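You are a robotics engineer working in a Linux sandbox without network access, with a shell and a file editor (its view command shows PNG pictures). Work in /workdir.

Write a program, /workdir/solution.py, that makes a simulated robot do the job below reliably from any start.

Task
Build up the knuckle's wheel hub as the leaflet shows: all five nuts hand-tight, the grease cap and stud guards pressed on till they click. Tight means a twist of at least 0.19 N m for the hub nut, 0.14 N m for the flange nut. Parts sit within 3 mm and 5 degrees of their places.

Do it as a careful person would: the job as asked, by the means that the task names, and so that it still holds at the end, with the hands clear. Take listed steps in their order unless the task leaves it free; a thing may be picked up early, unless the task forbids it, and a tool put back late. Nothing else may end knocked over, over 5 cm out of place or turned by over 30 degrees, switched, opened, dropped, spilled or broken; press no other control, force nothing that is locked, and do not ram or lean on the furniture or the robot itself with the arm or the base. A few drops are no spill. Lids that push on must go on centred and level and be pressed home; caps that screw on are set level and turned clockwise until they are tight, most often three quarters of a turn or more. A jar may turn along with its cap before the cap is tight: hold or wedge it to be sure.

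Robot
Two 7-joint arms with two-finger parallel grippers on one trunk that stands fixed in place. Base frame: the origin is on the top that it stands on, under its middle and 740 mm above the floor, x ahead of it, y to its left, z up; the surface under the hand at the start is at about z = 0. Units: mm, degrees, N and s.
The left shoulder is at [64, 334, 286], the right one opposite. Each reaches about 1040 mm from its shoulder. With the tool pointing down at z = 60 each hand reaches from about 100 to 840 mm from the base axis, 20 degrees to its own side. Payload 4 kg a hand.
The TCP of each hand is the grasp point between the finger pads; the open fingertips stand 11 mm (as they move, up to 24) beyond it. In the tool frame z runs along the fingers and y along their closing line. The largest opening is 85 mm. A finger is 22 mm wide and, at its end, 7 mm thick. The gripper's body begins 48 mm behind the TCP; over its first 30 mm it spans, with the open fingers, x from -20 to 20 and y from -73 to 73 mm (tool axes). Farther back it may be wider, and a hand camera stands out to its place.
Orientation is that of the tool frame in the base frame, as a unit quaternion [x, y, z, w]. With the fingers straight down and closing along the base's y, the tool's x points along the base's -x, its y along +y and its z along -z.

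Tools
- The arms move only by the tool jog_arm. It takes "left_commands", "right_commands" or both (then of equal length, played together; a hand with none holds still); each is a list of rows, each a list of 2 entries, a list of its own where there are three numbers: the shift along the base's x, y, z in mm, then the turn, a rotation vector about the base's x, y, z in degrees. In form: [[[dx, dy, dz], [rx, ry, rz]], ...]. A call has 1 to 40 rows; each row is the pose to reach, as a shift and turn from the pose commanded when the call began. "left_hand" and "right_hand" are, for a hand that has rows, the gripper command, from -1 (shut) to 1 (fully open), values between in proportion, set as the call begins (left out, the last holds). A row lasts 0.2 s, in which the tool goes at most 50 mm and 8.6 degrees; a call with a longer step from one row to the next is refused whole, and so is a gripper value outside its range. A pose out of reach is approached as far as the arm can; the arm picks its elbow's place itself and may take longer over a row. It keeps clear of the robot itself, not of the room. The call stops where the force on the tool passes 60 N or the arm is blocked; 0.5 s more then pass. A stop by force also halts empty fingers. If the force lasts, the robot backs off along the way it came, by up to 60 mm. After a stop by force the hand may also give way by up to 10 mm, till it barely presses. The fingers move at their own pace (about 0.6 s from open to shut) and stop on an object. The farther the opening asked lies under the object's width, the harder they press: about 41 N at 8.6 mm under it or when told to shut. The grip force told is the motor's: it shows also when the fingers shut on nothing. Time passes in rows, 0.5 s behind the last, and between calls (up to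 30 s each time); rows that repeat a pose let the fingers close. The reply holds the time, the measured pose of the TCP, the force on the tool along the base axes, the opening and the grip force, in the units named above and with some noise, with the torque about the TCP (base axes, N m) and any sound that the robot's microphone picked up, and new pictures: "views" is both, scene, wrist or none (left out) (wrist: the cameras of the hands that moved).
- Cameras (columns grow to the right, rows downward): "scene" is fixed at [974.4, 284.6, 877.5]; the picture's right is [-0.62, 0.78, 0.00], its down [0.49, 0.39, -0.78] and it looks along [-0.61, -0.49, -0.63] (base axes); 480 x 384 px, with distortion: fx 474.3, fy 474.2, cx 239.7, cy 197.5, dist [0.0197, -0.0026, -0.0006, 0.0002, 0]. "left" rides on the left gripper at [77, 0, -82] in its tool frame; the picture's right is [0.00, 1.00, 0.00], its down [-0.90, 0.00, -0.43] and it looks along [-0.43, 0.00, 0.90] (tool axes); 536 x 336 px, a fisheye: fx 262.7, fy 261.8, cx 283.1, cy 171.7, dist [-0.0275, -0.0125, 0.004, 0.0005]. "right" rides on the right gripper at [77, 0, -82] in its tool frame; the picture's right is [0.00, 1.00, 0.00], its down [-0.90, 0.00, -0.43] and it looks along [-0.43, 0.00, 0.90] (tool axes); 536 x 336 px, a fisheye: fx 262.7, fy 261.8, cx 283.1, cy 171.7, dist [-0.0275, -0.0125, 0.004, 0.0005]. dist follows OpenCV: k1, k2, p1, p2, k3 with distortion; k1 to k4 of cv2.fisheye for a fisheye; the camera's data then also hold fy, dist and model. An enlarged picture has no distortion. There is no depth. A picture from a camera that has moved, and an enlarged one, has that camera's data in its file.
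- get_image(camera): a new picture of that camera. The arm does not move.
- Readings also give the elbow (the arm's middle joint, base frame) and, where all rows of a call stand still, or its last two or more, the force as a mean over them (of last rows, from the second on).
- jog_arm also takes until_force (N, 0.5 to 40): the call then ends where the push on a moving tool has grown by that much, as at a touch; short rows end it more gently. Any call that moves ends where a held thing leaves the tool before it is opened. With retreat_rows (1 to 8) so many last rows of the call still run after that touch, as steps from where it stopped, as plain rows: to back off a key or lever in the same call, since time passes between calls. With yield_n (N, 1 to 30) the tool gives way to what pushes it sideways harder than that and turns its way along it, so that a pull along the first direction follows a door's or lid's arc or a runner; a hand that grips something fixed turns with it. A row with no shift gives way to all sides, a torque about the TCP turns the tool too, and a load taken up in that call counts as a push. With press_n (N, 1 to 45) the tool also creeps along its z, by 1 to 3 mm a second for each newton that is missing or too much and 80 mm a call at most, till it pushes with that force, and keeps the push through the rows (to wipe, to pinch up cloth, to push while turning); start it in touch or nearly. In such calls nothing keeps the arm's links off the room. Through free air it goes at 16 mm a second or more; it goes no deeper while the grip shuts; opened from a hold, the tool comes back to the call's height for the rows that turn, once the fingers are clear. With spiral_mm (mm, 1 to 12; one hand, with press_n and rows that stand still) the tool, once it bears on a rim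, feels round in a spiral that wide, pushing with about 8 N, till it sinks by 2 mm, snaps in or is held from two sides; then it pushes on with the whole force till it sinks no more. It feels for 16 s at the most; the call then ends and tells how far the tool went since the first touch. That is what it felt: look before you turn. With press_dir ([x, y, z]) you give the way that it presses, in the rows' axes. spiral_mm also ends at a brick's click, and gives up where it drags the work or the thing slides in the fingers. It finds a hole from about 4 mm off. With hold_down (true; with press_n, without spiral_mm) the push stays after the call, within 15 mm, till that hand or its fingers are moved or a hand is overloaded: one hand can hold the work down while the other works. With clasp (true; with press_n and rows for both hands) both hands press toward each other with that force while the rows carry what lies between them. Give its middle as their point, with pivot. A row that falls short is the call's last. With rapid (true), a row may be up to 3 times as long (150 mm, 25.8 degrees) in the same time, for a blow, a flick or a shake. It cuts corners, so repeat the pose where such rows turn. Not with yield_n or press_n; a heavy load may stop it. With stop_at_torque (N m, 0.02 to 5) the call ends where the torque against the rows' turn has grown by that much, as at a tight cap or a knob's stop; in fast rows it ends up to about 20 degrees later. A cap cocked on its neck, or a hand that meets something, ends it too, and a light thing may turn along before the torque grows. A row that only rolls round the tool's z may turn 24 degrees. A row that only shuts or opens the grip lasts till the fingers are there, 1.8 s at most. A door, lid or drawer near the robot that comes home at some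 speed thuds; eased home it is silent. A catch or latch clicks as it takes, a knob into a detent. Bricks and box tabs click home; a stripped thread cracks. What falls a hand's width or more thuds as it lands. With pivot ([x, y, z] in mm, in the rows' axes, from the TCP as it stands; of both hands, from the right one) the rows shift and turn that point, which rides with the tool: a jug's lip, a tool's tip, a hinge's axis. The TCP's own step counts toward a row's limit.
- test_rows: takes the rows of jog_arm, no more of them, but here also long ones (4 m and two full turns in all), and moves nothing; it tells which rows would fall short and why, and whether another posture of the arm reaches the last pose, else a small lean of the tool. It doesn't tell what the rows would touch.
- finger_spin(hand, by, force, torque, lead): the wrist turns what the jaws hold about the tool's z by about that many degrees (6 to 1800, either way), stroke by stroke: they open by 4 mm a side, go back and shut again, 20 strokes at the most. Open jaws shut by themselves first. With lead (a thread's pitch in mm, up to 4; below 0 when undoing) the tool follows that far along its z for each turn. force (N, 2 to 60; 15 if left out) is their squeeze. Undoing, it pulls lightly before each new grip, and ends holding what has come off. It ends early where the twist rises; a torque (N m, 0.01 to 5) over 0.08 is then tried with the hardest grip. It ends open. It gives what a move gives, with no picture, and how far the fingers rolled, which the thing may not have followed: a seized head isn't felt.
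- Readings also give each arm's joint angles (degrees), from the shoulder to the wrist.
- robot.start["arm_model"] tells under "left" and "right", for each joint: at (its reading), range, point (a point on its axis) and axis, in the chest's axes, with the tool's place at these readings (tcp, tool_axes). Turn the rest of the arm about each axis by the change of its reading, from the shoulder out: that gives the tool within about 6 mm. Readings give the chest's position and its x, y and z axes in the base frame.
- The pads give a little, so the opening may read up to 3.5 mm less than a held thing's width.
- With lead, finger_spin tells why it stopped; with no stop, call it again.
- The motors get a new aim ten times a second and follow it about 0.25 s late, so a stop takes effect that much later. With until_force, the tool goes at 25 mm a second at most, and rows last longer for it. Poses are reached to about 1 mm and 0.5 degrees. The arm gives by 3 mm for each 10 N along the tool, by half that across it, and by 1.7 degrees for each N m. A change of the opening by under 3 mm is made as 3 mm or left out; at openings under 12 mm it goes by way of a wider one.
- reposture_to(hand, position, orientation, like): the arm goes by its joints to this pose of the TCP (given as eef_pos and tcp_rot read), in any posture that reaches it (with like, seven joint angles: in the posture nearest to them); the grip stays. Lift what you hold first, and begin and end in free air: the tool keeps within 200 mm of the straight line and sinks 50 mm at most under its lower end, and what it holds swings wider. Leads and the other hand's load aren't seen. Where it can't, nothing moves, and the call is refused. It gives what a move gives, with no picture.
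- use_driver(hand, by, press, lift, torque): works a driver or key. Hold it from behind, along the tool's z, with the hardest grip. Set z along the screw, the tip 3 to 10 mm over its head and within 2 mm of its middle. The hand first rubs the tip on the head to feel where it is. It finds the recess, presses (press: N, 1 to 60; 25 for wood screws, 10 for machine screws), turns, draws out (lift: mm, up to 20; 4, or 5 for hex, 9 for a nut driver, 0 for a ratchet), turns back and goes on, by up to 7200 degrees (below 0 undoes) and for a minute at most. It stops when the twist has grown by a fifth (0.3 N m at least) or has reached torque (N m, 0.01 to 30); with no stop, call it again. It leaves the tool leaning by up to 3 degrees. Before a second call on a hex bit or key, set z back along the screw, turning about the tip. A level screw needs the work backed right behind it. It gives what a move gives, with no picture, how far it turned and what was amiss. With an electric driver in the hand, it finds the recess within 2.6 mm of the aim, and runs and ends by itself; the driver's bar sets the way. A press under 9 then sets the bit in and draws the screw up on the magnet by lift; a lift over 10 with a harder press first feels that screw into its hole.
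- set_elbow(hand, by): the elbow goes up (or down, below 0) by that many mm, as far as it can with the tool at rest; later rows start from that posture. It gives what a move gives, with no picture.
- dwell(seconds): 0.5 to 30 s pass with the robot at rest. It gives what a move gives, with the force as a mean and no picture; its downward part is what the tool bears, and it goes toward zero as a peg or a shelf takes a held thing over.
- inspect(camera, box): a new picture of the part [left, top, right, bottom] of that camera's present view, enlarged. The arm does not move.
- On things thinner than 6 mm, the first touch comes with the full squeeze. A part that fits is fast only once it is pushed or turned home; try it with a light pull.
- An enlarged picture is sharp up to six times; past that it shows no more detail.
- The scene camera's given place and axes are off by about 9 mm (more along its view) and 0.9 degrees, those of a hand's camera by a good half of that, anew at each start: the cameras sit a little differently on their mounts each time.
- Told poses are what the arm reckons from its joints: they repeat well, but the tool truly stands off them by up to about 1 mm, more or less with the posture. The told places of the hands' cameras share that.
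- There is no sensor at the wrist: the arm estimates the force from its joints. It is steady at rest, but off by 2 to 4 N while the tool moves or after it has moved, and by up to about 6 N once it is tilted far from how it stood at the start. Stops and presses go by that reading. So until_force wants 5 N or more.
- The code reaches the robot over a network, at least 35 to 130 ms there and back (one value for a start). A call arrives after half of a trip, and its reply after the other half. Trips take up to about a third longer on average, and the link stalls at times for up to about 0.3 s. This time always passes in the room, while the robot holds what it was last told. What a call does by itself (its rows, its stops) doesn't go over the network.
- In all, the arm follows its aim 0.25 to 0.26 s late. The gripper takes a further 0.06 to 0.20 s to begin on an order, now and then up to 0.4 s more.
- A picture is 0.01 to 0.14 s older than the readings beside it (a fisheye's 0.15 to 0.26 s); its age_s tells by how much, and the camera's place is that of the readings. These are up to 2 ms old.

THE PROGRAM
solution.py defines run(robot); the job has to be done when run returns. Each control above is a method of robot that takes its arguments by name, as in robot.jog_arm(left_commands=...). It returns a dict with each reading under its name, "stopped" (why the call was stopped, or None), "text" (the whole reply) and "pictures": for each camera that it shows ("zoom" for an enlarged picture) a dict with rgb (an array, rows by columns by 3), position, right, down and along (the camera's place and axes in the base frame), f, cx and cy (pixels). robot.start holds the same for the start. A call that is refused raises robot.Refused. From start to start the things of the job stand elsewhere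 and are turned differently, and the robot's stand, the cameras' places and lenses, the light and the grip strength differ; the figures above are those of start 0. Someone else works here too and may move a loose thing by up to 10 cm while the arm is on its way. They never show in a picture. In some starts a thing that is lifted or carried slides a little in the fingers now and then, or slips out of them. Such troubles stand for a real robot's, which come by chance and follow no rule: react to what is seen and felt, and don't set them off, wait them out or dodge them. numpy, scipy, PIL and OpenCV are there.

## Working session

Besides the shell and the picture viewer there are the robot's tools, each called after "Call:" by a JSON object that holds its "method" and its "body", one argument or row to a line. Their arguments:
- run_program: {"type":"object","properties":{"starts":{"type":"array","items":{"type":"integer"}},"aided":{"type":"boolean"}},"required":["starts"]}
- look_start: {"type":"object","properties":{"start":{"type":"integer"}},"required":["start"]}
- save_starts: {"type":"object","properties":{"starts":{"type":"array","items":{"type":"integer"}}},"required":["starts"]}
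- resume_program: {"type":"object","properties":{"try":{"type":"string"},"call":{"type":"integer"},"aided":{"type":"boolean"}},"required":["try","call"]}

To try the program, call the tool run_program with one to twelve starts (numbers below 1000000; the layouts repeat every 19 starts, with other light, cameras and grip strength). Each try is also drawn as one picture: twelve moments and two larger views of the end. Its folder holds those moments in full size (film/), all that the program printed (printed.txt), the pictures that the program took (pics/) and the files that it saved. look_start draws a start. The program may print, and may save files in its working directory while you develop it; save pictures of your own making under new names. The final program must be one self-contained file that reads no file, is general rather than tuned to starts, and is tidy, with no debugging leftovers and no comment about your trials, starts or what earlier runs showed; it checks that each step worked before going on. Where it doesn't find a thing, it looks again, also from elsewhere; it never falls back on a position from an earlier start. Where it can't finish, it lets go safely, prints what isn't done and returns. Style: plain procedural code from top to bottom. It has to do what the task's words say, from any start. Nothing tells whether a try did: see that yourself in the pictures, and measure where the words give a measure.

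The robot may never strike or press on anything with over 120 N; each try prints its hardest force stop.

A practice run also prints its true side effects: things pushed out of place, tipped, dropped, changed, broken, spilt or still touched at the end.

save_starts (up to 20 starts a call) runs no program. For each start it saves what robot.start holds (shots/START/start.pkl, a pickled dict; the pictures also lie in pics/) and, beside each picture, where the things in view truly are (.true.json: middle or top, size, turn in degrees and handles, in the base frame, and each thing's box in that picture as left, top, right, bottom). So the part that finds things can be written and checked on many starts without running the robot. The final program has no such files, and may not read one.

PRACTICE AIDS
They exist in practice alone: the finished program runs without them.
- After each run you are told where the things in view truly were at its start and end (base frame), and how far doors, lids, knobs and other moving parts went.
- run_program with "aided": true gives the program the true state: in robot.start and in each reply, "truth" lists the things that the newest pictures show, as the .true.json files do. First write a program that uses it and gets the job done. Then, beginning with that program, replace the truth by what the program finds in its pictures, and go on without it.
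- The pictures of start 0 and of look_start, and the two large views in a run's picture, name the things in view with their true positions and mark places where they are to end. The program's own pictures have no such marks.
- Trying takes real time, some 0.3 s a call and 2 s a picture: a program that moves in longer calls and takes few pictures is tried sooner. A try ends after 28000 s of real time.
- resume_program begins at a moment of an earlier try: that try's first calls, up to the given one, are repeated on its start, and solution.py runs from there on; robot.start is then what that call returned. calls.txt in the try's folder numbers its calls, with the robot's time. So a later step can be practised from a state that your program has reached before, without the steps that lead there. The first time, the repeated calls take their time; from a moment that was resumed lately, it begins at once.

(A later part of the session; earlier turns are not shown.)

```bash
cd /workdir; ls; wc -l src/*; cat src/00_head* src/02_frames* src/05_shapes* src/07_models*
```

```text
dev
pics
runs
shots
solution.py
src
start0
v
   25 src/00_head.py
   56 src/02_frames.py
  127 src/05_shapes.py
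  124 src/07_models.py
  199 src/10_motion.py
  164 src/20_camera.py
   64 src/30_knuckle.py
  224 src/35_finding.py
  261 src/40_planning.py
  411 src/50_steps.py
   23 src/60_run.py
 1678 total
import re
from itertools import product

import cv2
import numpy as np
from scipy.ndimage import binary_erosion
from scipy.optimize import least_squares
from scipy.spatial import cKDTree
from scipy.spatial.distance import cdist
from scipy.spatial.transform import Rotation as Rot

X, Y, Z = np.eye(3)
FLIP = np.diag([1.0, -1.0, -1.0])

SHOULDER = {'left': np.array([60.0, 330.0, 285.7]), 'right': np.array([60.0, -330.0, 285.7])}
INWARD = {'left': -1, 'right': 1}
UPPER_ARM, FOREARM, WRIST_TO_TCP = 420.8, 314.4, 309.5
PERCH_HEIGHT = 454.0  # of the wrist over the shoulder
JOINT_LIMITS = np.array([175, 126, 175, 145, 175, 117, 175])

world = {'hand': 'right'}
readings = {}
things = []
fitted = []

# ---------------------------------------------------------------- frames

def turn(axis, degrees):
    """Rotation matrix about an axis."""
    axis = np.asarray(axis, float)
    return Rot.from_rotvec(axis / np.linalg.norm(axis) * degrees, degrees=True).as_matrix()


def frame(place=(0, 0, 0), axes=np.eye(3)):
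    pose = np.eye(4)
    pose[:3, :3], pose[:3, 3] = axes, place
    return pose


def upright(x, y, z=0.0, yaw=0.0):
    return frame([x, y, z], turn(Z, yaw))


def facing_down(yaw, lean=0.0):
    """Tool axes with the camera toward yaw and the wrist leaning that way by lean."""
    return turn(Z, yaw) @ turn(Y, lean) @ FLIP


def shifted(pose, shift):
    return frame(pose[:3, 3] + shift, pose[:3, :3])


def placed(pose, points):
    return np.asarray(points, float) @ pose[:3, :3].T + pose[:3, 3]


def wrapped(degrees, period=360.0):
    return (degrees + period / 2) % period - period / 2


def heading(vector):
    return np.degrees(np.arctan2(vector[1], vector[0]))


def angle_between(a, b):
    return np.degrees(np.arctan2(np.linalg.norm(np.cross(a, b)), np.dot(a, b)))


def tipping(start, end):
    """The shortest rotation that takes one direction into another."""
    axis = np.cross(start, end)
    if np.linalg.norm(axis) < 1e-9:
        axis = np.cross(start, X if abs(start[0]) < 0.9 else Y)
    return turn(axis, angle_between(start, end))


def gap(a, b):
    """Distance and angle between two poses."""
    return np.linalg.norm(a[:3, 3] - b[:3, 3]), np.degrees(Rot.from_matrix(a[:3, :3].T @ b[:3, :3]).magnitude())


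# ---------------------------------------------------------------- shapes

def lathe(profile, at=(0, 0)):
    """A round piece from (radius, height) pairs, bottom to top."""
    radii, heights = np.array(profile, float).T
    return dict(at=np.array(at, float), radii=radii, heights=heights)


def rod(radius, low, high, at=(0, 0)):
    return lathe([(radius, low), (radius, high)], at)


def prism(corners, low, high):
    """An upright piece over the convex hull of the corners."""
    corners = cv2.convexHull(np.array(corners, np.float32))[:, 0].astype(float)
    sides = np.roll(corners, -1, 0) - corners
    normals = sides[:, ::-1] * [1, -1] / np.linalg.norm(sides, axis=1)[:, None]
    return dict(corners=corners, normals=normals, limits=(normals * corners).sum(1), heights=np.array([low, high], float))


def block(x0, x1, y0, y1, low, high):
    return prism([(x0, y0), (x1, y0), (x1, y1), (x0, y1)], low, high)


def circle(radius, count, at=(0, 0), first=0.0, span=None):
    angles = np.radians(first + (np.arange(count) * 360 / count if span is None else np.linspace(0, span, count)))
    return np.array(at) + radius * np.stack([np.cos(angles), np.sin(angles)], 1)


def four(x, y):
    return [(x, y), (-x, y), (-x, -y), (x, -y)]


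def within(piece, points):
    z = points[..., 2]
    hit = (z >= piece['heights'][0]) & (z <= piece['heights'][-1])
    flat = points[hit][:, :2]
    if 'radii' in piece:
        hit[hit] = np.hypot(*(flat - piece['at']).T) <= np.interp(z[hit], piece['heights'], piece['radii'])
    else:
        hit[hit] = (flat @ piece['normals'].T <= piece['limits']).all(1)
    return hit


def solid_at(shape, points):
    hit = np.any([within(piece, points) for piece in shape['pieces']], 0)
    for hole in shape['holes']:
        hit[hit] = ~within(hole, points[hit])
    return hit


def lumps_of(piece):
    """A piece as convex lumps, each given by its corners."""
    if 'radii' not in piece:
        return [np.array([(*c, z) for z in piece['heights'] for c in piece['corners']])]
    rims = [[(*c, z) for c in circle(r, 24, piece['at'])] for r, z in zip(piece['radii'], piece['heights'])]
    return [np.array(a + b) for a, b in zip(rims, rims[1:]) if a[0][2] < b[0][2]]


def lines_of(piece, spacing):
    """Points on the rims and corners of a piece, each with its tangent."""
    rows = []
    if 'radii' in piece:
        for radius, z in zip(piece['radii'], piece['heights']):
            rows += [(*(piece['at'] + radius * c), z, -c[1], c[0], 0)
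                     for c in circle(1, max(16, int(2 * np.pi * radius / spacing)), first=z)]
        return np.array(rows)
    low, high = piece['heights']
    for k, (a, b) in enumerate(zip(piece['corners'], np.roll(piece['corners'], -1, 0))):
        length = np.linalg.norm(b - a)
        count = max(1, round(length / spacing))
        rows += [(*(a + (b - a) * (i + 0.5) / count), z, *((b - a) / length), 0) for i in range(count) for z in (low, high)]
        if piece['normals'][k] @ piece['normals'][k - 1] < 0.8:
            rows += [(*a, z, 0, 0, 1) for z in np.arange(low + spacing / 2, high, spacing)]
    return np.array(rows)


def make_shape(pieces, holes=(), spacing=1.0, **facts):
    """A solid with its creases, and a cloud of points that fills it."""
    shape = dict(pieces=pieces, holes=holes, spacing=spacing, **facts)
    lines = np.vstack([lines_of(piece, spacing) for piece in [*pieces, *holes]])
    points, tangents = lines[:, :3], lines[:, 3:]
    across = np.cross(tangents, np.where(np.abs(tangents[:, 2:]) > 0.9, X, Z))
    ring = circle(1, 24, first=7.5)
    around = ring[:, :1, None] * across + ring[:, 1:, None] * np.cross(tangents, across)
    full = solid_at(shape, points + 0.15 * around)
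    share = full.mean(0)
    crease = (share > 0.1) & (share < 0.9) & (np.abs(share - 0.5) > 0.06)
    outward = (around * ~full[..., None]).sum(0)[crease]
    shape['creases'] = points[crease], tangents[crease], outward / np.linalg.norm(outward, axis=1)[:, None]
    shape['lumps'] = [lump for piece in pieces for lump in lumps_of(piece)]
    shape['hull'] = np.vstack(shape['lumps'])
    low, high = shape['hull'].min(0), shape['hull'].max(0)
    cell = np.minimum(np.minimum(4.0, 2 * spacing), (high - low) / 10)
    lattice = np.stack(np.meshgrid(*[np.arange(a + c / 2, b, c) for a, b, c in zip(low, high, cell)]), -1)
    inside = solid_at(shape, lattice)
    shape['filling'] = lattice[inside]
    skin = np.vstack([shape['creases'][0], lattice[inside & ~binary_erosion(inside)]])
    shape['skin'] = skin[np.unique(np.round(skin / (1.5 * spacing + 0.5)), axis=0, return_index=True)[1]]
    shape['painted'] = shape['filling'][shape['filling'][:, 2] > shape.get('bare', 0)]
    shape['middle'], shape['size'] = (low + high) / 2, high - low
    return shape


def edges_from(shape, eye):
    """The creases and outlines that an eye (in the shape's frame) sees, as points and tangents."""
    points, tangents, outward = ([part] for part in shape['creases'])
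    for piece in shape['pieces']:
        if 'radii' not in piece:
            continue
        toward = eye[:2] - piece['at']
        for k in np.flatnonzero(np.diff(piece['radii']) == 0):
            radius = piece['radii'][k]
            z = np.arange(piece['heights'][k] + shape['spacing'] / 2, piece['heights'][k + 1], shape['spacing'])
            if radius >= np.linalg.norm(toward):
                continue
            spread = np.degrees(np.arccos(radius / np.linalg.norm(toward)))
            for side in circle(1, 2, first=heading(toward) - spread, span=2 * spread):
                points.append(np.c_[np.tile(piece['at'] + radius * side, (len(z), 1)), z])
                tangents.append(np.tile(Z, (len(z), 1)))
                outward.append(np.tile([*side, 0], (len(z), 1)))
    points, tangents, outward = np.vstack(points), np.vstack(tangents), np.vstack(outward)
    rays = (eye - points) / np.linalg.norm(eye - points, axis=1)[:, None]
    steps = np.r_[np.geomspace(0.3, 10, 16), np.arange(13, 0.8 * np.linalg.norm(shape['size']), 3)]
    seen = ~solid_at(shape, points + 0.12 * outward + steps[:, None, None] * rays).any(0)
    seen &= (np.abs((rays * tangents).sum(1)) < 0.97) & (points[:, 2] >= shape.get('sunk', -1))
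    return points[seen], tangents[seen]

# ---------------------------------------------------------------- the things of the job

def eared(radius, ears, ear_radius, root, low, high):
    """A round flange with tapering ears."""
    return [rod(radius, low, high)] + [
        prism([*circle(ear_radius, 20, at), *circle(root, 2, first=heading(at) + 90)], low, high) for at in ears]


def hexagon(across_flats, low, high, at=(0, 0), first=0.0):
    return prism(circle(across_flats / np.sqrt(3), 6, at, first), low, high)


def mirrored(corners, low, high):
    return prism(corners + [(-x, y) for x, y in corners], low, high)


def bolted(half_x, half_y):
    """The foot plate of a fixture with its two bolts."""
    return [block(-half_x, half_x, -half_y, half_y, 0, 4)] + [rod(5.4, 4, 8, (0, s * (half_y - 7.6))) for s in (1, -1)]


STUDS = four(36, 43)
WHEEL_STUDS = four(34.6, 34.6)
EARS = [(90, 66), (90, -62)]

# A part's frame has z along its axis, pointing up once it is fitted. "rests" are the tilts at which it can lie
# on the bench; "period" is the turn after which it looks the same (0 for round parts).
SHAPES = {
    'bush': make_shape(
        [lathe([(4.6, 0), (5.6, 1), (5.6, 20), (10, 20), (10, 29.2), (9.2, 30)])], [rod(3.2, 0, 30)],
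        colour='gold', rests=(0, 78, 90, 180), period=0),
    'sensor': make_shape(
        [lathe([(3.7, 0), (3.7, 14), (8, 14), (8, 26.4), (6, 28), (6, 38)])], [rod(3.8, 30, 38)],
        colour='blue', bare=14, rests=(0, 90, 180), period=0),
    'shield': make_shape(
        [rod(68, 0, 2), prism([(0, 0), *circle(99.2, 33, first=50, span=160)], 0, 16)],
        [rod(39, 0, 2), rod(96.8, 2, 16)] + [rod(5.7, 0, 2, at[::-1]) for at in STUDS], 2.5,
        colour='grey', rests=(0,), period=360),
    'bearing': make_shape(
        [lathe([(31, 0), (31, 25.3), (26, 25.3), (26, 43), (25.2, 44), (21.7, 44), (21.7, 47.2), (21.1, 48)])]
        + eared(39, [at[::-1] for at in STUDS], 12, 24, 25.3, 30.6),
        [rod(18.5, 0, 48)] + [rod(5.7, 25.3, 30.6, at[::-1]) for at in STUDS], 2.0,
        colour='grey', rests=(0, 180), period=180),
    'flange nut': make_shape(
        [lathe([(10.5, 0), (10.5, 0.5), (8.4, 2.4)]), hexagon(16.6, 1.5, 13, first=30)], [rod(6, 0, 13)],
        colour='grey', rests=(0, 90, 180), period=60),
    'seal': make_shape([rod(28.5, 0, 8)], [rod(22, 0, 8)], 2.0, colour='red', rests=(0,), period=0),
    'hub': make_shape(
        [lathe([(18, 0), (18, 48), (23, 48), (23, 61.7), (22.2, 62.5), (19, 62.5), (19, 66)])]
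        + eared(30.1, WHEEL_STUDS, 10.4, 19.8, 48, 54.4) + [lathe([(6, 54), (6, 74.4), (4.6, 76.2)], at) for at in WHEEL_STUDS],
        [rod(11.5, 0, 64.3), rod(17.2, 64.3, 66)], 2.0, colour='grey', rests=(0, 57, 180), period=90),
    'washer': make_shape([rod(16, 0, 3)], [rod(8.5, 0, 3)], 1.5, colour='bright', rests=(0,), period=0),
    'hub nut': make_shape([hexagon(24, 0, 13, first=30)], [rod(8.6, 0, 13)], colour='gold', rests=(0, 90), period=60),
    'cap': make_shape(
        [lathe([(21.6, 0), (21.6, 21), (20, 24)])], [rod(19.6, 0, 20)], 1.5, colour='grey', rests=(0, 90, 180), period=0),
    'guard': make_shape(
        [lathe([(8.6, 0), (8.6, 23), (8, 25)])], [rod(6, 0, 22)], colour='yellow', rests=(0, 90, 180), period=0),
    'hub holder': make_shape(
        [block(-28, 28, -28, 28, 4, 28)] + bolted(28, 44), [rod(19.3, 4, 28)], 2.0,
        colour='grey', rests=(0,), period=180, level=4.0),
    'rack': make_shape(
        [block(-13, 13, -60, 60, 4, 27)] + bolted(13, 76), [rod(5.5, 7, 27, (0, y)) for y in (-42, 0, 42)], 2.0,
        colour='grey', rests=(0,), period=180),
    'washer rest': make_shape(
        [block(-15, 15, -7, 7, 4, 12)] + bolted(17.5, 24), [], 1.5,
        colour='grey', rests=(0,), period=180, level=12.0),
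}
NUTS = ('flange nut', 'hub nut')
FIXTURES = ('hub holder', 'rack', 'washer rest')

SPINDLE = make_shape([lathe([(11, 232), (11, 271), (8, 275.8), (8, 290.3), (6.6, 292)])]
                     + [lathe([(5, 232), (5, 250.2), (3.6, 252)], at) for at in STUDS])
PLATE = make_shape([block(-190, 68, -139, 126, 0, 10)], spacing=3.0)
KNUCKLE = make_shape(
    [rod(7, 10, 16, (x, y)) for x in (-178, 57) for y in (-126, 113)]
    + [rod(25, 10, 150), rod(15, 10, 165, (25, -115)), block(-58, 58, 68, 110, 10, 42), rod(60, 226, 229),
       mirrored([(14, 129), (30, 122), (42, 95), (42, 55)], 40, 80), mirrored([(30, 120), (47, 106), (52, 30)], 80, 104),
       mirrored([(42, 113), (55, 95), (56, 20)], 104, 135), mirrored([(48, 105), (57, 90), (60, 0)], 135, 170),
       prism([(-56, 94), (56, 94), (80, 50), (80, -60), (55, -80), (-66, -80), (-75, -20)], 150, 224),
       prism([(-149, -62), (-149, -100), (-60, -85), (-60, 5)], 150, 195),
       prism([(-112, -48), (-100, -74), (-60, -80), (-60, 0)], 195, 214),
       prism([(-40, -85), (55, -75), (50, -143), (5, -143)], 160, 216)]
    + [rod(16, 186, 224, at) for at in EARS], spacing=3.0)
TRUNK = make_shape(
    [rod(54, 0, 85), block(-110, 76, -37, 37, 80, 108), rod(25, 100, 800, (8, 0))]
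    + [lathe([(48, 0), (48, 150), (72, 210), (72, 340)], at[:2]) for at in SHOULDER.values()], spacing=4.0)
IDLE_ARM = make_shape([rod(70, 55, 300)], spacing=12.0)

# How a part is held: the height of the fingertips on it from above, the height at which it is held from the side,
# its width, and the places (x, y, turn of the hand).
ALL_ROUND = [(0, 0, yaw) for yaw in range(0, 360, 15)]
GRIPS = {
    'bush': (21, 27, 20, ALL_ROUND),
    'sensor': (14.5, 22, 16, ALL_ROUND),
    'shield': (3.5, 11, 3, [(*at, heading(at) + side) for at in circle(98, 7, first=85, span=90) for side in (90, -90)]),
    'bearing': (32, 39, 52, ALL_ROUND),
    'flange nut': (2.5, 9, 19, ALL_ROUND),
    'seal': (1.0, 5, 57, ALL_ROUND),
    'hub': (55.5, 30, 46, ALL_ROUND),
    'washer': (-1, 0, 32, ALL_ROUND),
    'hub nut': (2, 9, 26, ALL_ROUND),
    'cap': (3, 14, 43, ALL_ROUND),
    'guard': (3, 15, 17, ALL_ROUND),
}
PINCH = 13
BENCH = np.array([[-50.0, -990.0], [512.0, 390.0]])


def tip_reach(width):
    """How far the fingertips stand beyond the TCP at this opening."""
    return 24.2 - 0.94 * (57.15 - np.sqrt(57.15 ** 2 - (width / 2 - 4.9) ** 2))


def gripper_boxes(width):
    """The hand as boxes in the tool frame: low and high corners."""
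    half, tip = width / 2, tip_reach(width)
    finger = [(11, half, half + 7, tip - 38, tip), (11, half, half + 13.5, tip - 46, tip - 6),
              (15, half - 1, half + 26, tip - 50, tip - 39), (16, half - 1, min(half + 43, 74), tip - 66, tip - 45),
              (20, half - 1, min(half + 58, 74), -80, tip - 64)]
    boxes = [[(-x, min(s * a, s * b), low), (x, max(s * a, s * b), high)] for x, a, b, low, high in finger for s in (1, -1)]
    return np.array(boxes + [[(-20, -45, -102), (20, 45, -48)], [(-56, -20, -125), (-20, 20, -84)],
                             [(30, -24, -130), (101, 24, -84)], [(30, -48, -180), (82, 48, -148)]])
```

```bash
cd /workdir; cat src/10_motion* src/40_planning*
```

```text
# ---------------------------------------------------------------- moving the working arm

def act(control, **arguments):
    reply = getattr(world['robot'], control)(**arguments)
    readings.update(reply)
    for sound in re.findall('snap|click|pop', ' '.join(re.findall('heard:.*', reply['text']))):
        world['clicked'] = sound != 'pop'
    return reply


def reading(name):
    return readings[world['hand'] + '_' + name]


def tool():
    return frame(reading('eef_pos'), Rot.from_quat(reading('tcp_rot')).as_matrix())


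def shoulder():
    return SHOULDER[world['hand']]


def wrist_of(pose):
    return pose[:3, 3] - WRIST_TO_TCP * pose[:3, 2]


def elbow_of(pose):
    """Where the elbow is when it is up."""
    reach = wrist_of(pose) - shoulder()
    length = min(np.linalg.norm(reach), UPPER_ARM + FOREARM - 1)
    lift = np.degrees(np.arccos((UPPER_ARM ** 2 + length ** 2 - FOREARM ** 2) / (2 * UPPER_ARM * length)))
    return shoulder() + UPPER_ARM * turn(np.cross(reach, Z), lift) @ reach / np.linalg.norm(reach)


def joints_for(pose):
    """Joint angles with the elbow up, and the least room to a joint limit in degrees."""
    side = INWARD[world['hand']]
    reach = wrist_of(pose) - shoulder()
    if not 200 < np.linalg.norm(reach) < UPPER_ARM + FOREARM - 12:
        return None, -90.0
    upper = elbow_of(pose) - shoulder()
    swing, bend = heading(reach), angle_between(upper, reach - upper)
    pitch = angle_between(Z, reach) - angle_between(upper, reach)
    rest = (turn(Z, swing) @ turn(Y, pitch + bend)).T @ pose[:3, :3] @ turn(Z, 180)
    twist = wrapped(heading(rest[:, 2]), 180.0)
    rest = turn(Z, -twist) @ rest
    nod = np.degrees(np.arctan2(rest[0, 2], rest[2, 2]))
    roll = heading((turn(Y, -nod) @ rest)[:, 0])
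    angles = np.array([side * swing, pitch, 0, bend, -side * twist, nod, -side * roll])
    return angles, min(np.min(JOINT_LIMITS - np.abs(angles)), nod - 12)


def arm_terms(pose):
    """A pose as the arm sees it: swing, reach and height of the wrist, lean and roll of the tool."""
    reach = wrist_of(pose) - shoulder()
    swing = heading(reach)
    axes = turn(Z, -swing) @ pose[:3, :3]
    lean = tipping(-Z, axes[:, 2])
    return np.array([swing, np.hypot(*reach[:2]), reach[2], *Rot.from_matrix(lean).as_rotvec()[:2],
                     heading((lean.T @ axes)[:, 0])])


def pose_from(terms):
    axes = turn(Z, terms[0]) @ Rot.from_rotvec([terms[3], terms[4], 0]).as_matrix() @ facing_down(terms[5])
    wrist = shoulder() + turn(Z, terms[0]) @ [terms[1], 0, terms[2]]
    return frame(wrist + WRIST_TO_TCP * axes[:, 2], axes)


def perch(pose):
    """The upright pose above everything from which the tool comes down to this one."""
    swing, reach, _, _, _, roll = arm_terms(pose)
    side = INWARD[world['hand']]
    return pose_from([side * min(side * swing, 66), np.clip(reach, 250, 470), PERCH_HEIGHT, 0, 0, np.clip(roll, -160, 160)])


def parking():
    return pose_from([-55 * INWARD[world['hand']], 265, PERCH_HEIGHT, 0, 0, 0])


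def line(start, end, step=40.0):
    """Poses along the straight way from start to end."""
    distance, angle = gap(start, end)
    count = int(max(1, np.ceil(distance / step), np.ceil(angle / 7)))
    spin = Rot.from_matrix(end[:3, :3] @ start[:3, :3].T).as_rotvec()
    return [frame(start[:3, 3] + (end[:3, 3] - start[:3, 3]) * k / count,
                  Rot.from_rotvec(spin * k / count).as_matrix() @ start[:3, :3]) for k in range(1, count + 1)]


def arc(start, end, step=40.0, straight=False):
    """Poses round the shoulder, or straight, from start to end; the last joint never passes its limit."""
    a, b = arm_terms(start), arm_terms(end)
    count = len(line(start, end, step))
    while True:
        poses = [start] + [pose_from(a + (b - a) * k / count) for k in range(1, count + 1)]
        if straight:
            poses = [frame(at, pose[:3, :3]) for at, pose in zip(np.linspace(start[:3, 3], end[:3, 3], count + 1), poses)]
        excess = (np.array([gap(p, q) for p, q in zip(poses, poses[1:])]) / [1.1 * step, 7.7]).max()
        if excess <= 1:
            return poses[1:]
        count = int(np.ceil(count * excess))


def rows_for(start, poses):
    return [[(pose[:3, 3] - start[:3, 3]).tolist(),
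             Rot.from_matrix(pose[:3, :3] @ start[:3, :3].T).as_rotvec(degrees=True).tolist()] for pose in poses]


def follow(poses, width=None, **options):
    """Takes the tool through the poses, with the jaws at that width. Gives why it stopped, or None."""
    if width is not None:
        options[world['hand'] + '_hand'] = float(np.clip(width / 42.5 - 1, -1, 1))
    start = tool()
    poses = line(start, poses[0]) + list(poses[1:])
    for first in range(0, len(poses), 40):
        part = poses[first:first + 40]
        if act('jog_arm', **{world['hand'] + '_commands': rows_for(start, part)}, **options)['stopped']:
            break
        start = part[-1]
    return readings['stopped']


def arrive(poses, width=None, within=1.5):
    """Follows a way through free air, and makes sure that the tool got to its end. Turning the tool makes
    the elbow sag, so the way is taken in legs, with the elbow raised again before each."""
    turned = np.cumsum([gap(a, b)[1] for a, b in zip([tool()] + poses, poses)])
    legs = (turned / (turned[-1] + 1) * np.ceil((turned[-1] + 1) / 50)).astype(int)
    for leg in np.unique(legs):
        if np.linalg.norm(reading('elbow') - elbow_of(tool())) > 70:
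            act('set_elbow', hand=world['hand'], by=200)
        stopped = follow([pose for pose, number in zip(poses, legs) if number == leg], width)
        if stopped:
            break
    for _ in range(2):
        distance, angle = gap(tool(), poses[-1])
        if stopped or distance > 25 or max(distance, 2 * angle) < within:
            break
        stopped = follow(poses[-1:] * 2)
    if stopped or gap(tool(), poses[-1])[0] > 6:
        raise RuntimeError(stopped or 'the hand fell short of its aim')


def set_jaws(width):
    follow([tool()], width)


def reposture(pose):
    act('reposture_to', hand=world['hand'], position=pose[:3, 3].tolist(),
        orientation=Rot.from_matrix(pose[:3, :3]).as_quat().tolist(), like=joints_for(pose)[0].tolist())


def ahead(way, pose):
    """The rest of a way, from its pose nearest to this one."""
    return way[int(np.argmin([sum(gap(pose, other)) for other in way])):]


def index_at(way, distance):
    """The first pose of a way that lies so far from its low end."""
    return next(k for k, pose in enumerate(way) if gap(pose, way[0])[0] > distance)


def leave():
    """Goes back up the way by which the tool came down. A way runs from its low end to a perch."""
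    rest = ahead(world['way'], tool())[1:] if world['way'] else []
    if rest:
        arrive(rest, within=5)


def swing_to(pose):
    """Goes to another perch. Long swings go by the joints, which keeps the elbow up."""
    leave()
    start, end = arm_terms(tool()), arm_terms(pose)
    count = int(abs(end[0] - start[0]) / 65) + 1
    if abs(end[0] - start[0]) > 25 or abs(reading('joint angles')[2]) > 12:
        for k in range(1, count + 1):
            reposture(pose_from(start + (end - start) * k / count))
    if max(gap(tool(), pose)) > 3:
        arrive(arc(tool(), pose), within=5)


def change_hand(hand):
    """Parks the working arm, and goes on with this one."""
    if hand != world['hand']:
        swing_to(parking())
        world['hand'] = hand
        world['way'] = []


def enter(way, end=0, width=None, within=1.5):
    """Comes down a way as far as its pose with that index."""
    swing_to(way[-1])
    world['way'] = way
    arrive(way[end:][::-1], width, within)


def visit(pose):
    """Goes to a pose high over the bench."""
    enter([pose] + arc(pose, perch(pose)), within=5)


# ---------------------------------------------------------------- planning grasps and ways

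def low_to_high(points):
    return points[np.argsort(points[:, 2])]


def surroundings(skip=None):
    """Points on everything that the arm must keep clear of, from low to high."""
    bodies = [(shape, world['knuckle']) for shape in (KNUCKLE, SPINDLE, PLATE)]
    bodies += [(TRUNK, np.eye(4)), (IDLE_ARM, frame(shoulder() * [1, -1, 1]))]
    bodies += [(SHAPES[thing['kind']], thing['pose']) for thing in things + fitted if thing is not skip]
    points = low_to_high(np.vstack([placed(pose, shape['skin']) for shape, pose in bodies]))
    tall = points[(points[:, 2] > 150) & (np.hypot(*(points - shoulder())[:, :2].T) > 80)]
    return dict(points=points, tree=cKDTree(points), tall=cKDTree(tall))


def box_corners(pose, boxes):
    return placed(pose, [(x, y, z) for box in boxes for x in box[:, 0] for y in box[:, 1] for z in box[:, 2]])


def hand_room(pose, width, points):
    """The least distance of the hand from the points, less an allowance for all but the fingers; 20 at most."""
    boxes = gripper_boxes(width)
    lows = pose[2, 3] + (boxes * pose[2, :3]).min(1).sum(1)
    allowance = 4.0 * (boxes[:, 1, 2] < -10)
    local = (points[np.searchsorted(points[:, 2], lows.min() - 24):] - pose[:3, 3]) @ pose[:3, :3]
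    local = local[(np.abs(local[:, 1]) < 100) & (np.abs(local[:, 0] - 22) < 105) & (local[:, 2] > -WRIST_TO_TCP)]
    room = min(20.0, lows[allowance > 0].min() - 4, np.hypot(*local[local[:, 2] < -95, :2].T).min(initial=99) - 48)
    for (low, high), spare in zip(boxes, allowance):
        near = local[(local[:, 2] > low[2] - 24) & (local[:, 2] < high[2] + 24)]
        outside = np.maximum(np.maximum(low - near, near - high), 0)
        room = min(room, np.sqrt(np.einsum('ij,ij->i', outside, outside).min(initial=999)) - spare)
    return room


def arm_room(pose, scene, load):
    """The lesser of the room to the joint limits (degrees) and of the arm's links to tall things and the load (mm)."""
    margin = joints_for(pose)[1]
    if margin <= 0:
        return margin
    elbow = elbow_of(pose)
    links = np.vstack([np.linspace(shoulder(), elbow, 14)[3:], np.linspace(elbow, wrist_of(pose), 12)])
    room = min(margin - 3, scene['tall'].query(links, distance_upper_bound=100)[0].min() - 56)
    return room if load is None else min(room, cdist(links, placed(pose, load[::4])).min(initial=200) - 85)


def crowding(room):
    """The cost of passing with so little room."""
    return np.inf if room < 1 else max(0.0, 6 / room - 0.5)


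def way_cost(poses, width, scene, load=None, bound=np.inf):
    """The cost of the tightest place on a way. A load is a cloud of points in the tool's frame."""
    cost = 0.0
    for pose in poses[::4] + poses[2::4] + poses[1::2]:
        room = min(arm_room(pose, scene, load), hand_room(pose, width, scene['points']))
        if load is not None:
            room = min(room, scene['tree'].query(placed(pose, load), distance_upper_bound=30)[0].min(initial=30) - 2)
        cost = max(cost, crowding(room))
        if cost >= bound:
            return np.inf
    return cost


def load_of(kind, held):
    skin = SHAPES[kind]['skin']
    return placed(held, skin[::1 + len(skin) // 500])


def way_out(grasp, kind, held, scene, bound, outlet=None):
    """The best way up from a grasp to its perch, and its cost. Its first three steps lift the part, which comes off
    the knuckle by its outlet; then it may draw back or aside. The open fingers pass the resting part on this way."""
    width, load = GRIPS[kind][2] + 10, load_of(kind, held)
    own = low_to_high(placed(grasp @ held, SHAPES[kind]['skin']))
    back = [-far * grasp[:3, 2] for far in (70, 130)]
    sides = [np.r_[side, up] for far, up in ((50, 25), (110, 25), (30, 150)) for side in circle(far, 8)]
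    starts = [(30 * Z if outlet is None else outlet, [np.zeros(3), *back, *sides])]
    if outlet is None and level_at((grasp @ held)[:2, 3]) != SHAPES['hub holder']['level']:
        starts += [(up * Z, back) for up in (12, 3)]
    free = load[scene['tree'].query(placed(grasp, load))[0] > 8] if outlet is None else None
    least = way_cost([grasp], width, scene, bound=bound) if hand_room(grasp, width, own) > 0.3 else np.inf
    best = None
    for up, escapes in starts if least < bound else ():
        lift = [shifted(grasp, up * k / 3) for k in (1, 2, 3)]
        lifting = max(least, way_cost(lift, width, scene, free, bound))
        for escape in escapes if all(hand_room(pose, width, own) > 0.3 for pose in lift) else ():
            extra = np.linalg.norm(escape) / 300 + max(0, 25 - np.linalg.norm(up)) / 30
            if lifting + extra >= bound:
                continue
            aside = line(lift[-1], shifted(lift[-1], escape), 15)
            rest = aside[-1:] + arc(aside[-1], perch(aside[-1]), 22)
            cost = max(lifting, way_cost(aside[:-1], width, scene, free, bound - extra))
            cost = max(cost, way_cost(rest, width, scene, load, (bound - extra) * np.isfinite(cost))) + extra
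            if cost < bound and all(hand_room(pose, width, own) > 0.3 for pose in aside + rest[:4]):
                best, bound = [grasp] + lift + aside[:-1] + rest, cost
    return best, bound


def needs_righting(thing, grasp):
    """The hub is too heavy to be lifted aslant by its top."""
    axis = thing['pose'][:3, 2]
    return thing['kind'] == 'hub' and 'outlet' not in thing and axis[2] < 0.94 and axis @ grasp[:3, 2] < -0.35


def way_upright(thing, grasp, scene):
    """The poses that roll the tipped hub upright on the rim of its barrel, and the way up from there or None."""
    rim = low_to_high(placed(thing['pose'], np.c_[circle(18, 72), np.zeros(72)]))[0]
    spin = Rot.from_matrix(tipping(thing['pose'][:3, 2], Z)).as_rotvec()
    roll = [frame(rim, Rot.from_rotvec(spin * k / 10).as_matrix()) @ frame(-rim) @ grasp for k in range(1, 11)]
    held, skin = np.linalg.inv(grasp) @ thing['pose'], SHAPES['hub']['skin']
    clear = way_cost(roll[2:], GRIPS['hub'][2], scene, placed(held, skin[skin[:, 2] > 20])) < 3
    return roll, way_out(roll[-1], 'hub', held, scene, 10.0)[0] if clear else None


def grasps_of(thing):
    """Tool poses that hold a thing without touching what it rests on, each with a cost for being awkward."""
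    tips, waist, width, places = GRIPS[thing['kind']]
    floor = 1.0 + 10.0 * (level_at(placed(thing['pose'], SHAPES[thing['kind']]['middle'])[:2]) == 10)
    fingers, back = gripper_boxes(width)[:4], frame((11 - tip_reach(width)) * Z)
    grasps = []
    for (x, y, yaw), lean in product(places, range(-180, 180, 5)):
        axes = facing_down(yaw, lean)
        slant = angle_between(thing['pose'][:3, :3] @ axes[:, 2], -Z)
        incline = abs(thing['pose'][2, :3] @ axes[:, 1])
        if slant > 68 or incline > 0.3:
            continue
        from_above = thing['pose'][2, 2] > 0.35 and abs(lean) < 70
        height = tips + 11 * (abs(axes[2, 2]) + abs(axes[2, 0])) if from_above else waist
        pads = thing['pose'] @ frame([x, y, height], axes)
        rise = max(0.0, floor - box_corners(pads @ back, fingers)[:, 2].min())
        off_centre = abs(wrapped(heading([x, y]) - 130)) / 60 if x or y else 0.0
        off_flats = abs(wrapped(yaw - 30, 60) * (thing['kind'] in NUTS) + wrapped(yaw, 90) * (thing['kind'] == 'hub')) / 30
        cost = slant / 60 + max(0, slant - 50) / 10 + abs(lean) / 25 + 0.3 * (lean != 0) + off_centre + off_flats + 3 * incline
        pads = shifted(pads, rise * Z)
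        if rise < 12:
            grasps.append((cost, pads @ back))
        if rise < 12 and thing['kind'] not in LARGE:
            grasps += [(cost + 1.5, shifted(pads, side * pads[:3, 1] + abs(side) * incline * Z) @ back) for side in (3, -3)]
        if rise < 12 and from_above and thing['kind'] not in LARGE:
            up = thing['pose'][:3, 2]
            others = [shifted(pads, side * np.cross(pads[:3, 1], up)) for side in (5, -5)]
            others += [shifted(pads, 0.7 * (waist - tips) * up)]
            others += [shifted(pads, 3 * up) @ frame(axes=turn(X, cant)) for cant in (12, -12) if width < 25]
            grasps += [(cost + 1.5, other @ back) for other in others]
    return grasps


def ways_to_pinch(thing):
    """Ways up from a bush that lies in the holder's bore, where only the fingers' corners reach its head, end to end.
    Their first eight steps lift it out."""
    axis, scene = thing['pose'][:3, 2], surroundings(thing)
    up = turn(np.cross(axis, Z), 90) @ axis
    for lean, sign in product((30, -30, 45, -45, 20, -20), (1, -1)):
        along = turn(axis, lean) @ -up
        axes = np.c_[np.cross(sign * axis, along), sign * axis, along]
        corner = [-9 * np.sign(axes[2, 0]), 0, tip_reach(PINCH)]
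        pinch = frame(placed(thing['pose'], 25 * Z) + 6 * up - axes @ corner, axes)
        clear = shifted(pinch, 16 * up + 30 * Z)
        way = [shifted(pinch, 2 * k * up) for k in range(9)] + [clear] + arc(clear, perch(clear), 22)
        if way_cost(way[8:], PINCH, scene) < 2:
            yield way


def shortfall(kind, held):
    """How far above its seat a part must stay for the fingers to keep off what lies round the seat."""
    tips, _, width, _ = GRIPS[kind]
    ledge = 3.4 if kind == 'washer' else tips - 1
    return max(0.0, ledge - box_corners(np.linalg.inv(held), gripper_boxes(width)[:2])[:, 2].min())


def hover_height(seat):
    """How far above its seat a part is clear of the spindle, the stud or the hole that takes it."""
    on_spindle = np.linalg.norm(seat[:2, 3] - world['knuckle'][:2, 3]) < 10
    return 300 - seat[2, 3] if on_spindle else 30.0


def way_in(kind, seat, held, scene, roll=0.0):
    """The best way up from a seat with the part held like this and the wrist near that roll, the seat as turned
    for it, and the cost."""
    width = GRIPS[kind][2] + 8
    options = []
    for spin in range(0, 360, SHAPES[kind]['period'] if kind in LARGE else 15) if held[2, 2] < -0.6 else ():
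        turned = seat @ upright(0, 0, 0, spin)
        low = turned @ upright(0, 0, shortfall(kind, held)) @ np.linalg.inv(held)
        options.append((abs(arm_terms(low)[5] - roll) / 400 + angle_between(low[:3, 2], -Z) / 200, turned, low))
    best, bound = (None, None), 6.0
    for extra, turned, low in sorted(options, key=lambda option: option[0]):
        if extra >= bound:
            break
        rise = line(low, turned @ upright(0, 0, hover_height(seat)) @ np.linalg.inv(held), 15)
        cost = way_cost([low] + rise, width, scene, bound=4 * (bound - extra)) / 4
        rest = arc(rise[-1], perch(rise[-1]), 30)
        cost = extra + max(cost, way_cost(rest, width, scene, load_of(kind, held), (bound - extra) * np.isfinite(cost)))
        if cost < bound:
            best, bound = ([low] + rise + rest, turned), cost
    return *best, bound


def plan_pick(thing, seat, allowed):
    """The best way up from a grasp of a thing, or None. Grasps that also serve for its seat (if any) come first."""
    kind, scene = thing['kind'], surroundings(thing)
    options = [(cost + abs(arm_terms(grasp)[5]) / 1000, grasp) for cost, grasp in grasps_of(thing)]
    best, bound, seat_costs = None, 30.0, {}
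    for cost, grasp in sorted(options, key=lambda option: option[0]):
        if cost + min(seat_costs.values(), default=0) >= bound - 0.05:
            break
        held = np.linalg.inv(grasp) @ thing['pose']
        if joints_for(grasp)[1] < 4 or not allowed(grasp):
            continue
        way, tightness = way_out(grasp, kind, held, scene, bound - cost, thing.get('outlet'))
        if way is None or needs_righting(thing, grasp) and way_upright(thing, grasp, scene)[1] is None:
            continue
        key = tuple(np.round(held[:3, :3] if kind in LARGE else held[:3, 2], 1).ravel())
        if key not in seat_costs:
            seat_costs[key] = 0.0 if seat is None else way_in(kind, seat, held, scene)[2]
        if cost + tightness + seat_costs[key] < bound:
            best, bound = way, cost + tightness + seat_costs[key]
    return best


def plan_set_down(kind, held):
    """The way up from a free spot of the bench where the held part can rest as upright as may be, or None."""
    shape, scene = SHAPES[kind], surroundings()
    spots = np.array([(x, y) for x in range(160, 440, 25) for y in range(-760, 260, 25)], float)
    room = np.minimum(cKDTree(scene['points'][:, :2]).query(spots)[0], BENCH[1, 0] - spots[:, 0])
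    merit = np.minimum(room, 70 + shape['size'].max() / 2) - 0.04 * np.linalg.norm(spots - tool()[:2, 3], axis=1)
    fingers = box_corners(np.linalg.inv(held), gripper_boxes(GRIPS[kind][2] + 10)[:4])
    for tilt, bound in product(sorted({*shape['rests'], *(-tilt for tilt in shape['rests'])}, key=abs), (0.3, 1.5)):
        axes = turn(Y, tilt) @ turn(Z, -heading(held[2, :3] + 0.05 * held[0, :3]))
        drop = max(0.0, (shape['hull'] @ axes[2]).min() - (fingers @ axes[2]).min())
        for spot in spots[np.argsort(-merit)[:60:4]] if (axes @ held[2, :3])[2] < -0.55 and drop < 20 else ():
            for yaw in sorted(range(-180, 180, 30), key=lambda yaw: abs(wrapped(yaw - heading(tool()[:3, 0])))):
                rest = laid(shape, turn(Z, yaw) @ axes, spot, drop)
                next_grasp = frame([*spot, 40], facing_down(heading(-rest[:3, 2]), -45 * (0 < abs(tilt) < 180)))
                way = way_cost([next_grasp], 50, scene) < 0.1 and way_out(rest @ np.linalg.inv(held), kind, held, scene, bound)[0]
                if way:
                    return way
    return None


def plan_carry(kind, held, way, goal):
    """A short and low way for the held part: from a pose of the way that it comes up by, over an apex to the goal."""
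    scene, load, width = surroundings(), load_of(kind, held), GRIPS[kind][2] + 2
    options = []
    for k, above, part, turned in product({*range(0, len(way), 3), len(way) - 1}, (10, 30, 60, 110, 200, 330),
                                          (1.0, 0.8, 0.6, 0.4, 0.2, 0.0), (1.0, 0.5, 0.0)):
        over = shifted(goal, above * Z)
        apex = np.r_[way[k][:2, 3] + part * (over[:2, 3] - way[k][:2, 3]), max(over[2, 3], way[k][2, 3])]
        corners = np.array([way[0][:3, 3], way[k][:3, 3], apex, over[:3, 3], goal[:3, 3]])
        heights = (corners[1:, 2] + corners[:-1, 2]) / 2 + 2 * np.maximum(corners[1:, 0] - 430, 0)
        if apex[2] < 480:
            options.append((np.linalg.norm(np.diff(corners, axis=0), axis=1) @ heights - turned, k, apex, over, turned))
    for _, k, apex, over, turned in sorted(options, key=lambda option: option[0]):
        apex = frame(apex, pose_from((1 - turned) * arm_terms(way[k]) + turned * arm_terms(over))[:3, :3])
        if way_cost([apex, over, way[k]], width, scene, load, 0.3) < 0.3:
            route = arc(way[k], apex, 25, straight=True) + arc(apex, over, 25, straight=True)
            if way_cost(route, width, scene, load, 0.3) < 0.3:
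                return way[:k + 1] + route + line(over, goal, 25)
    return way + arc(way[-1], perch(goal)) + arc(perch(goal), goal)
```

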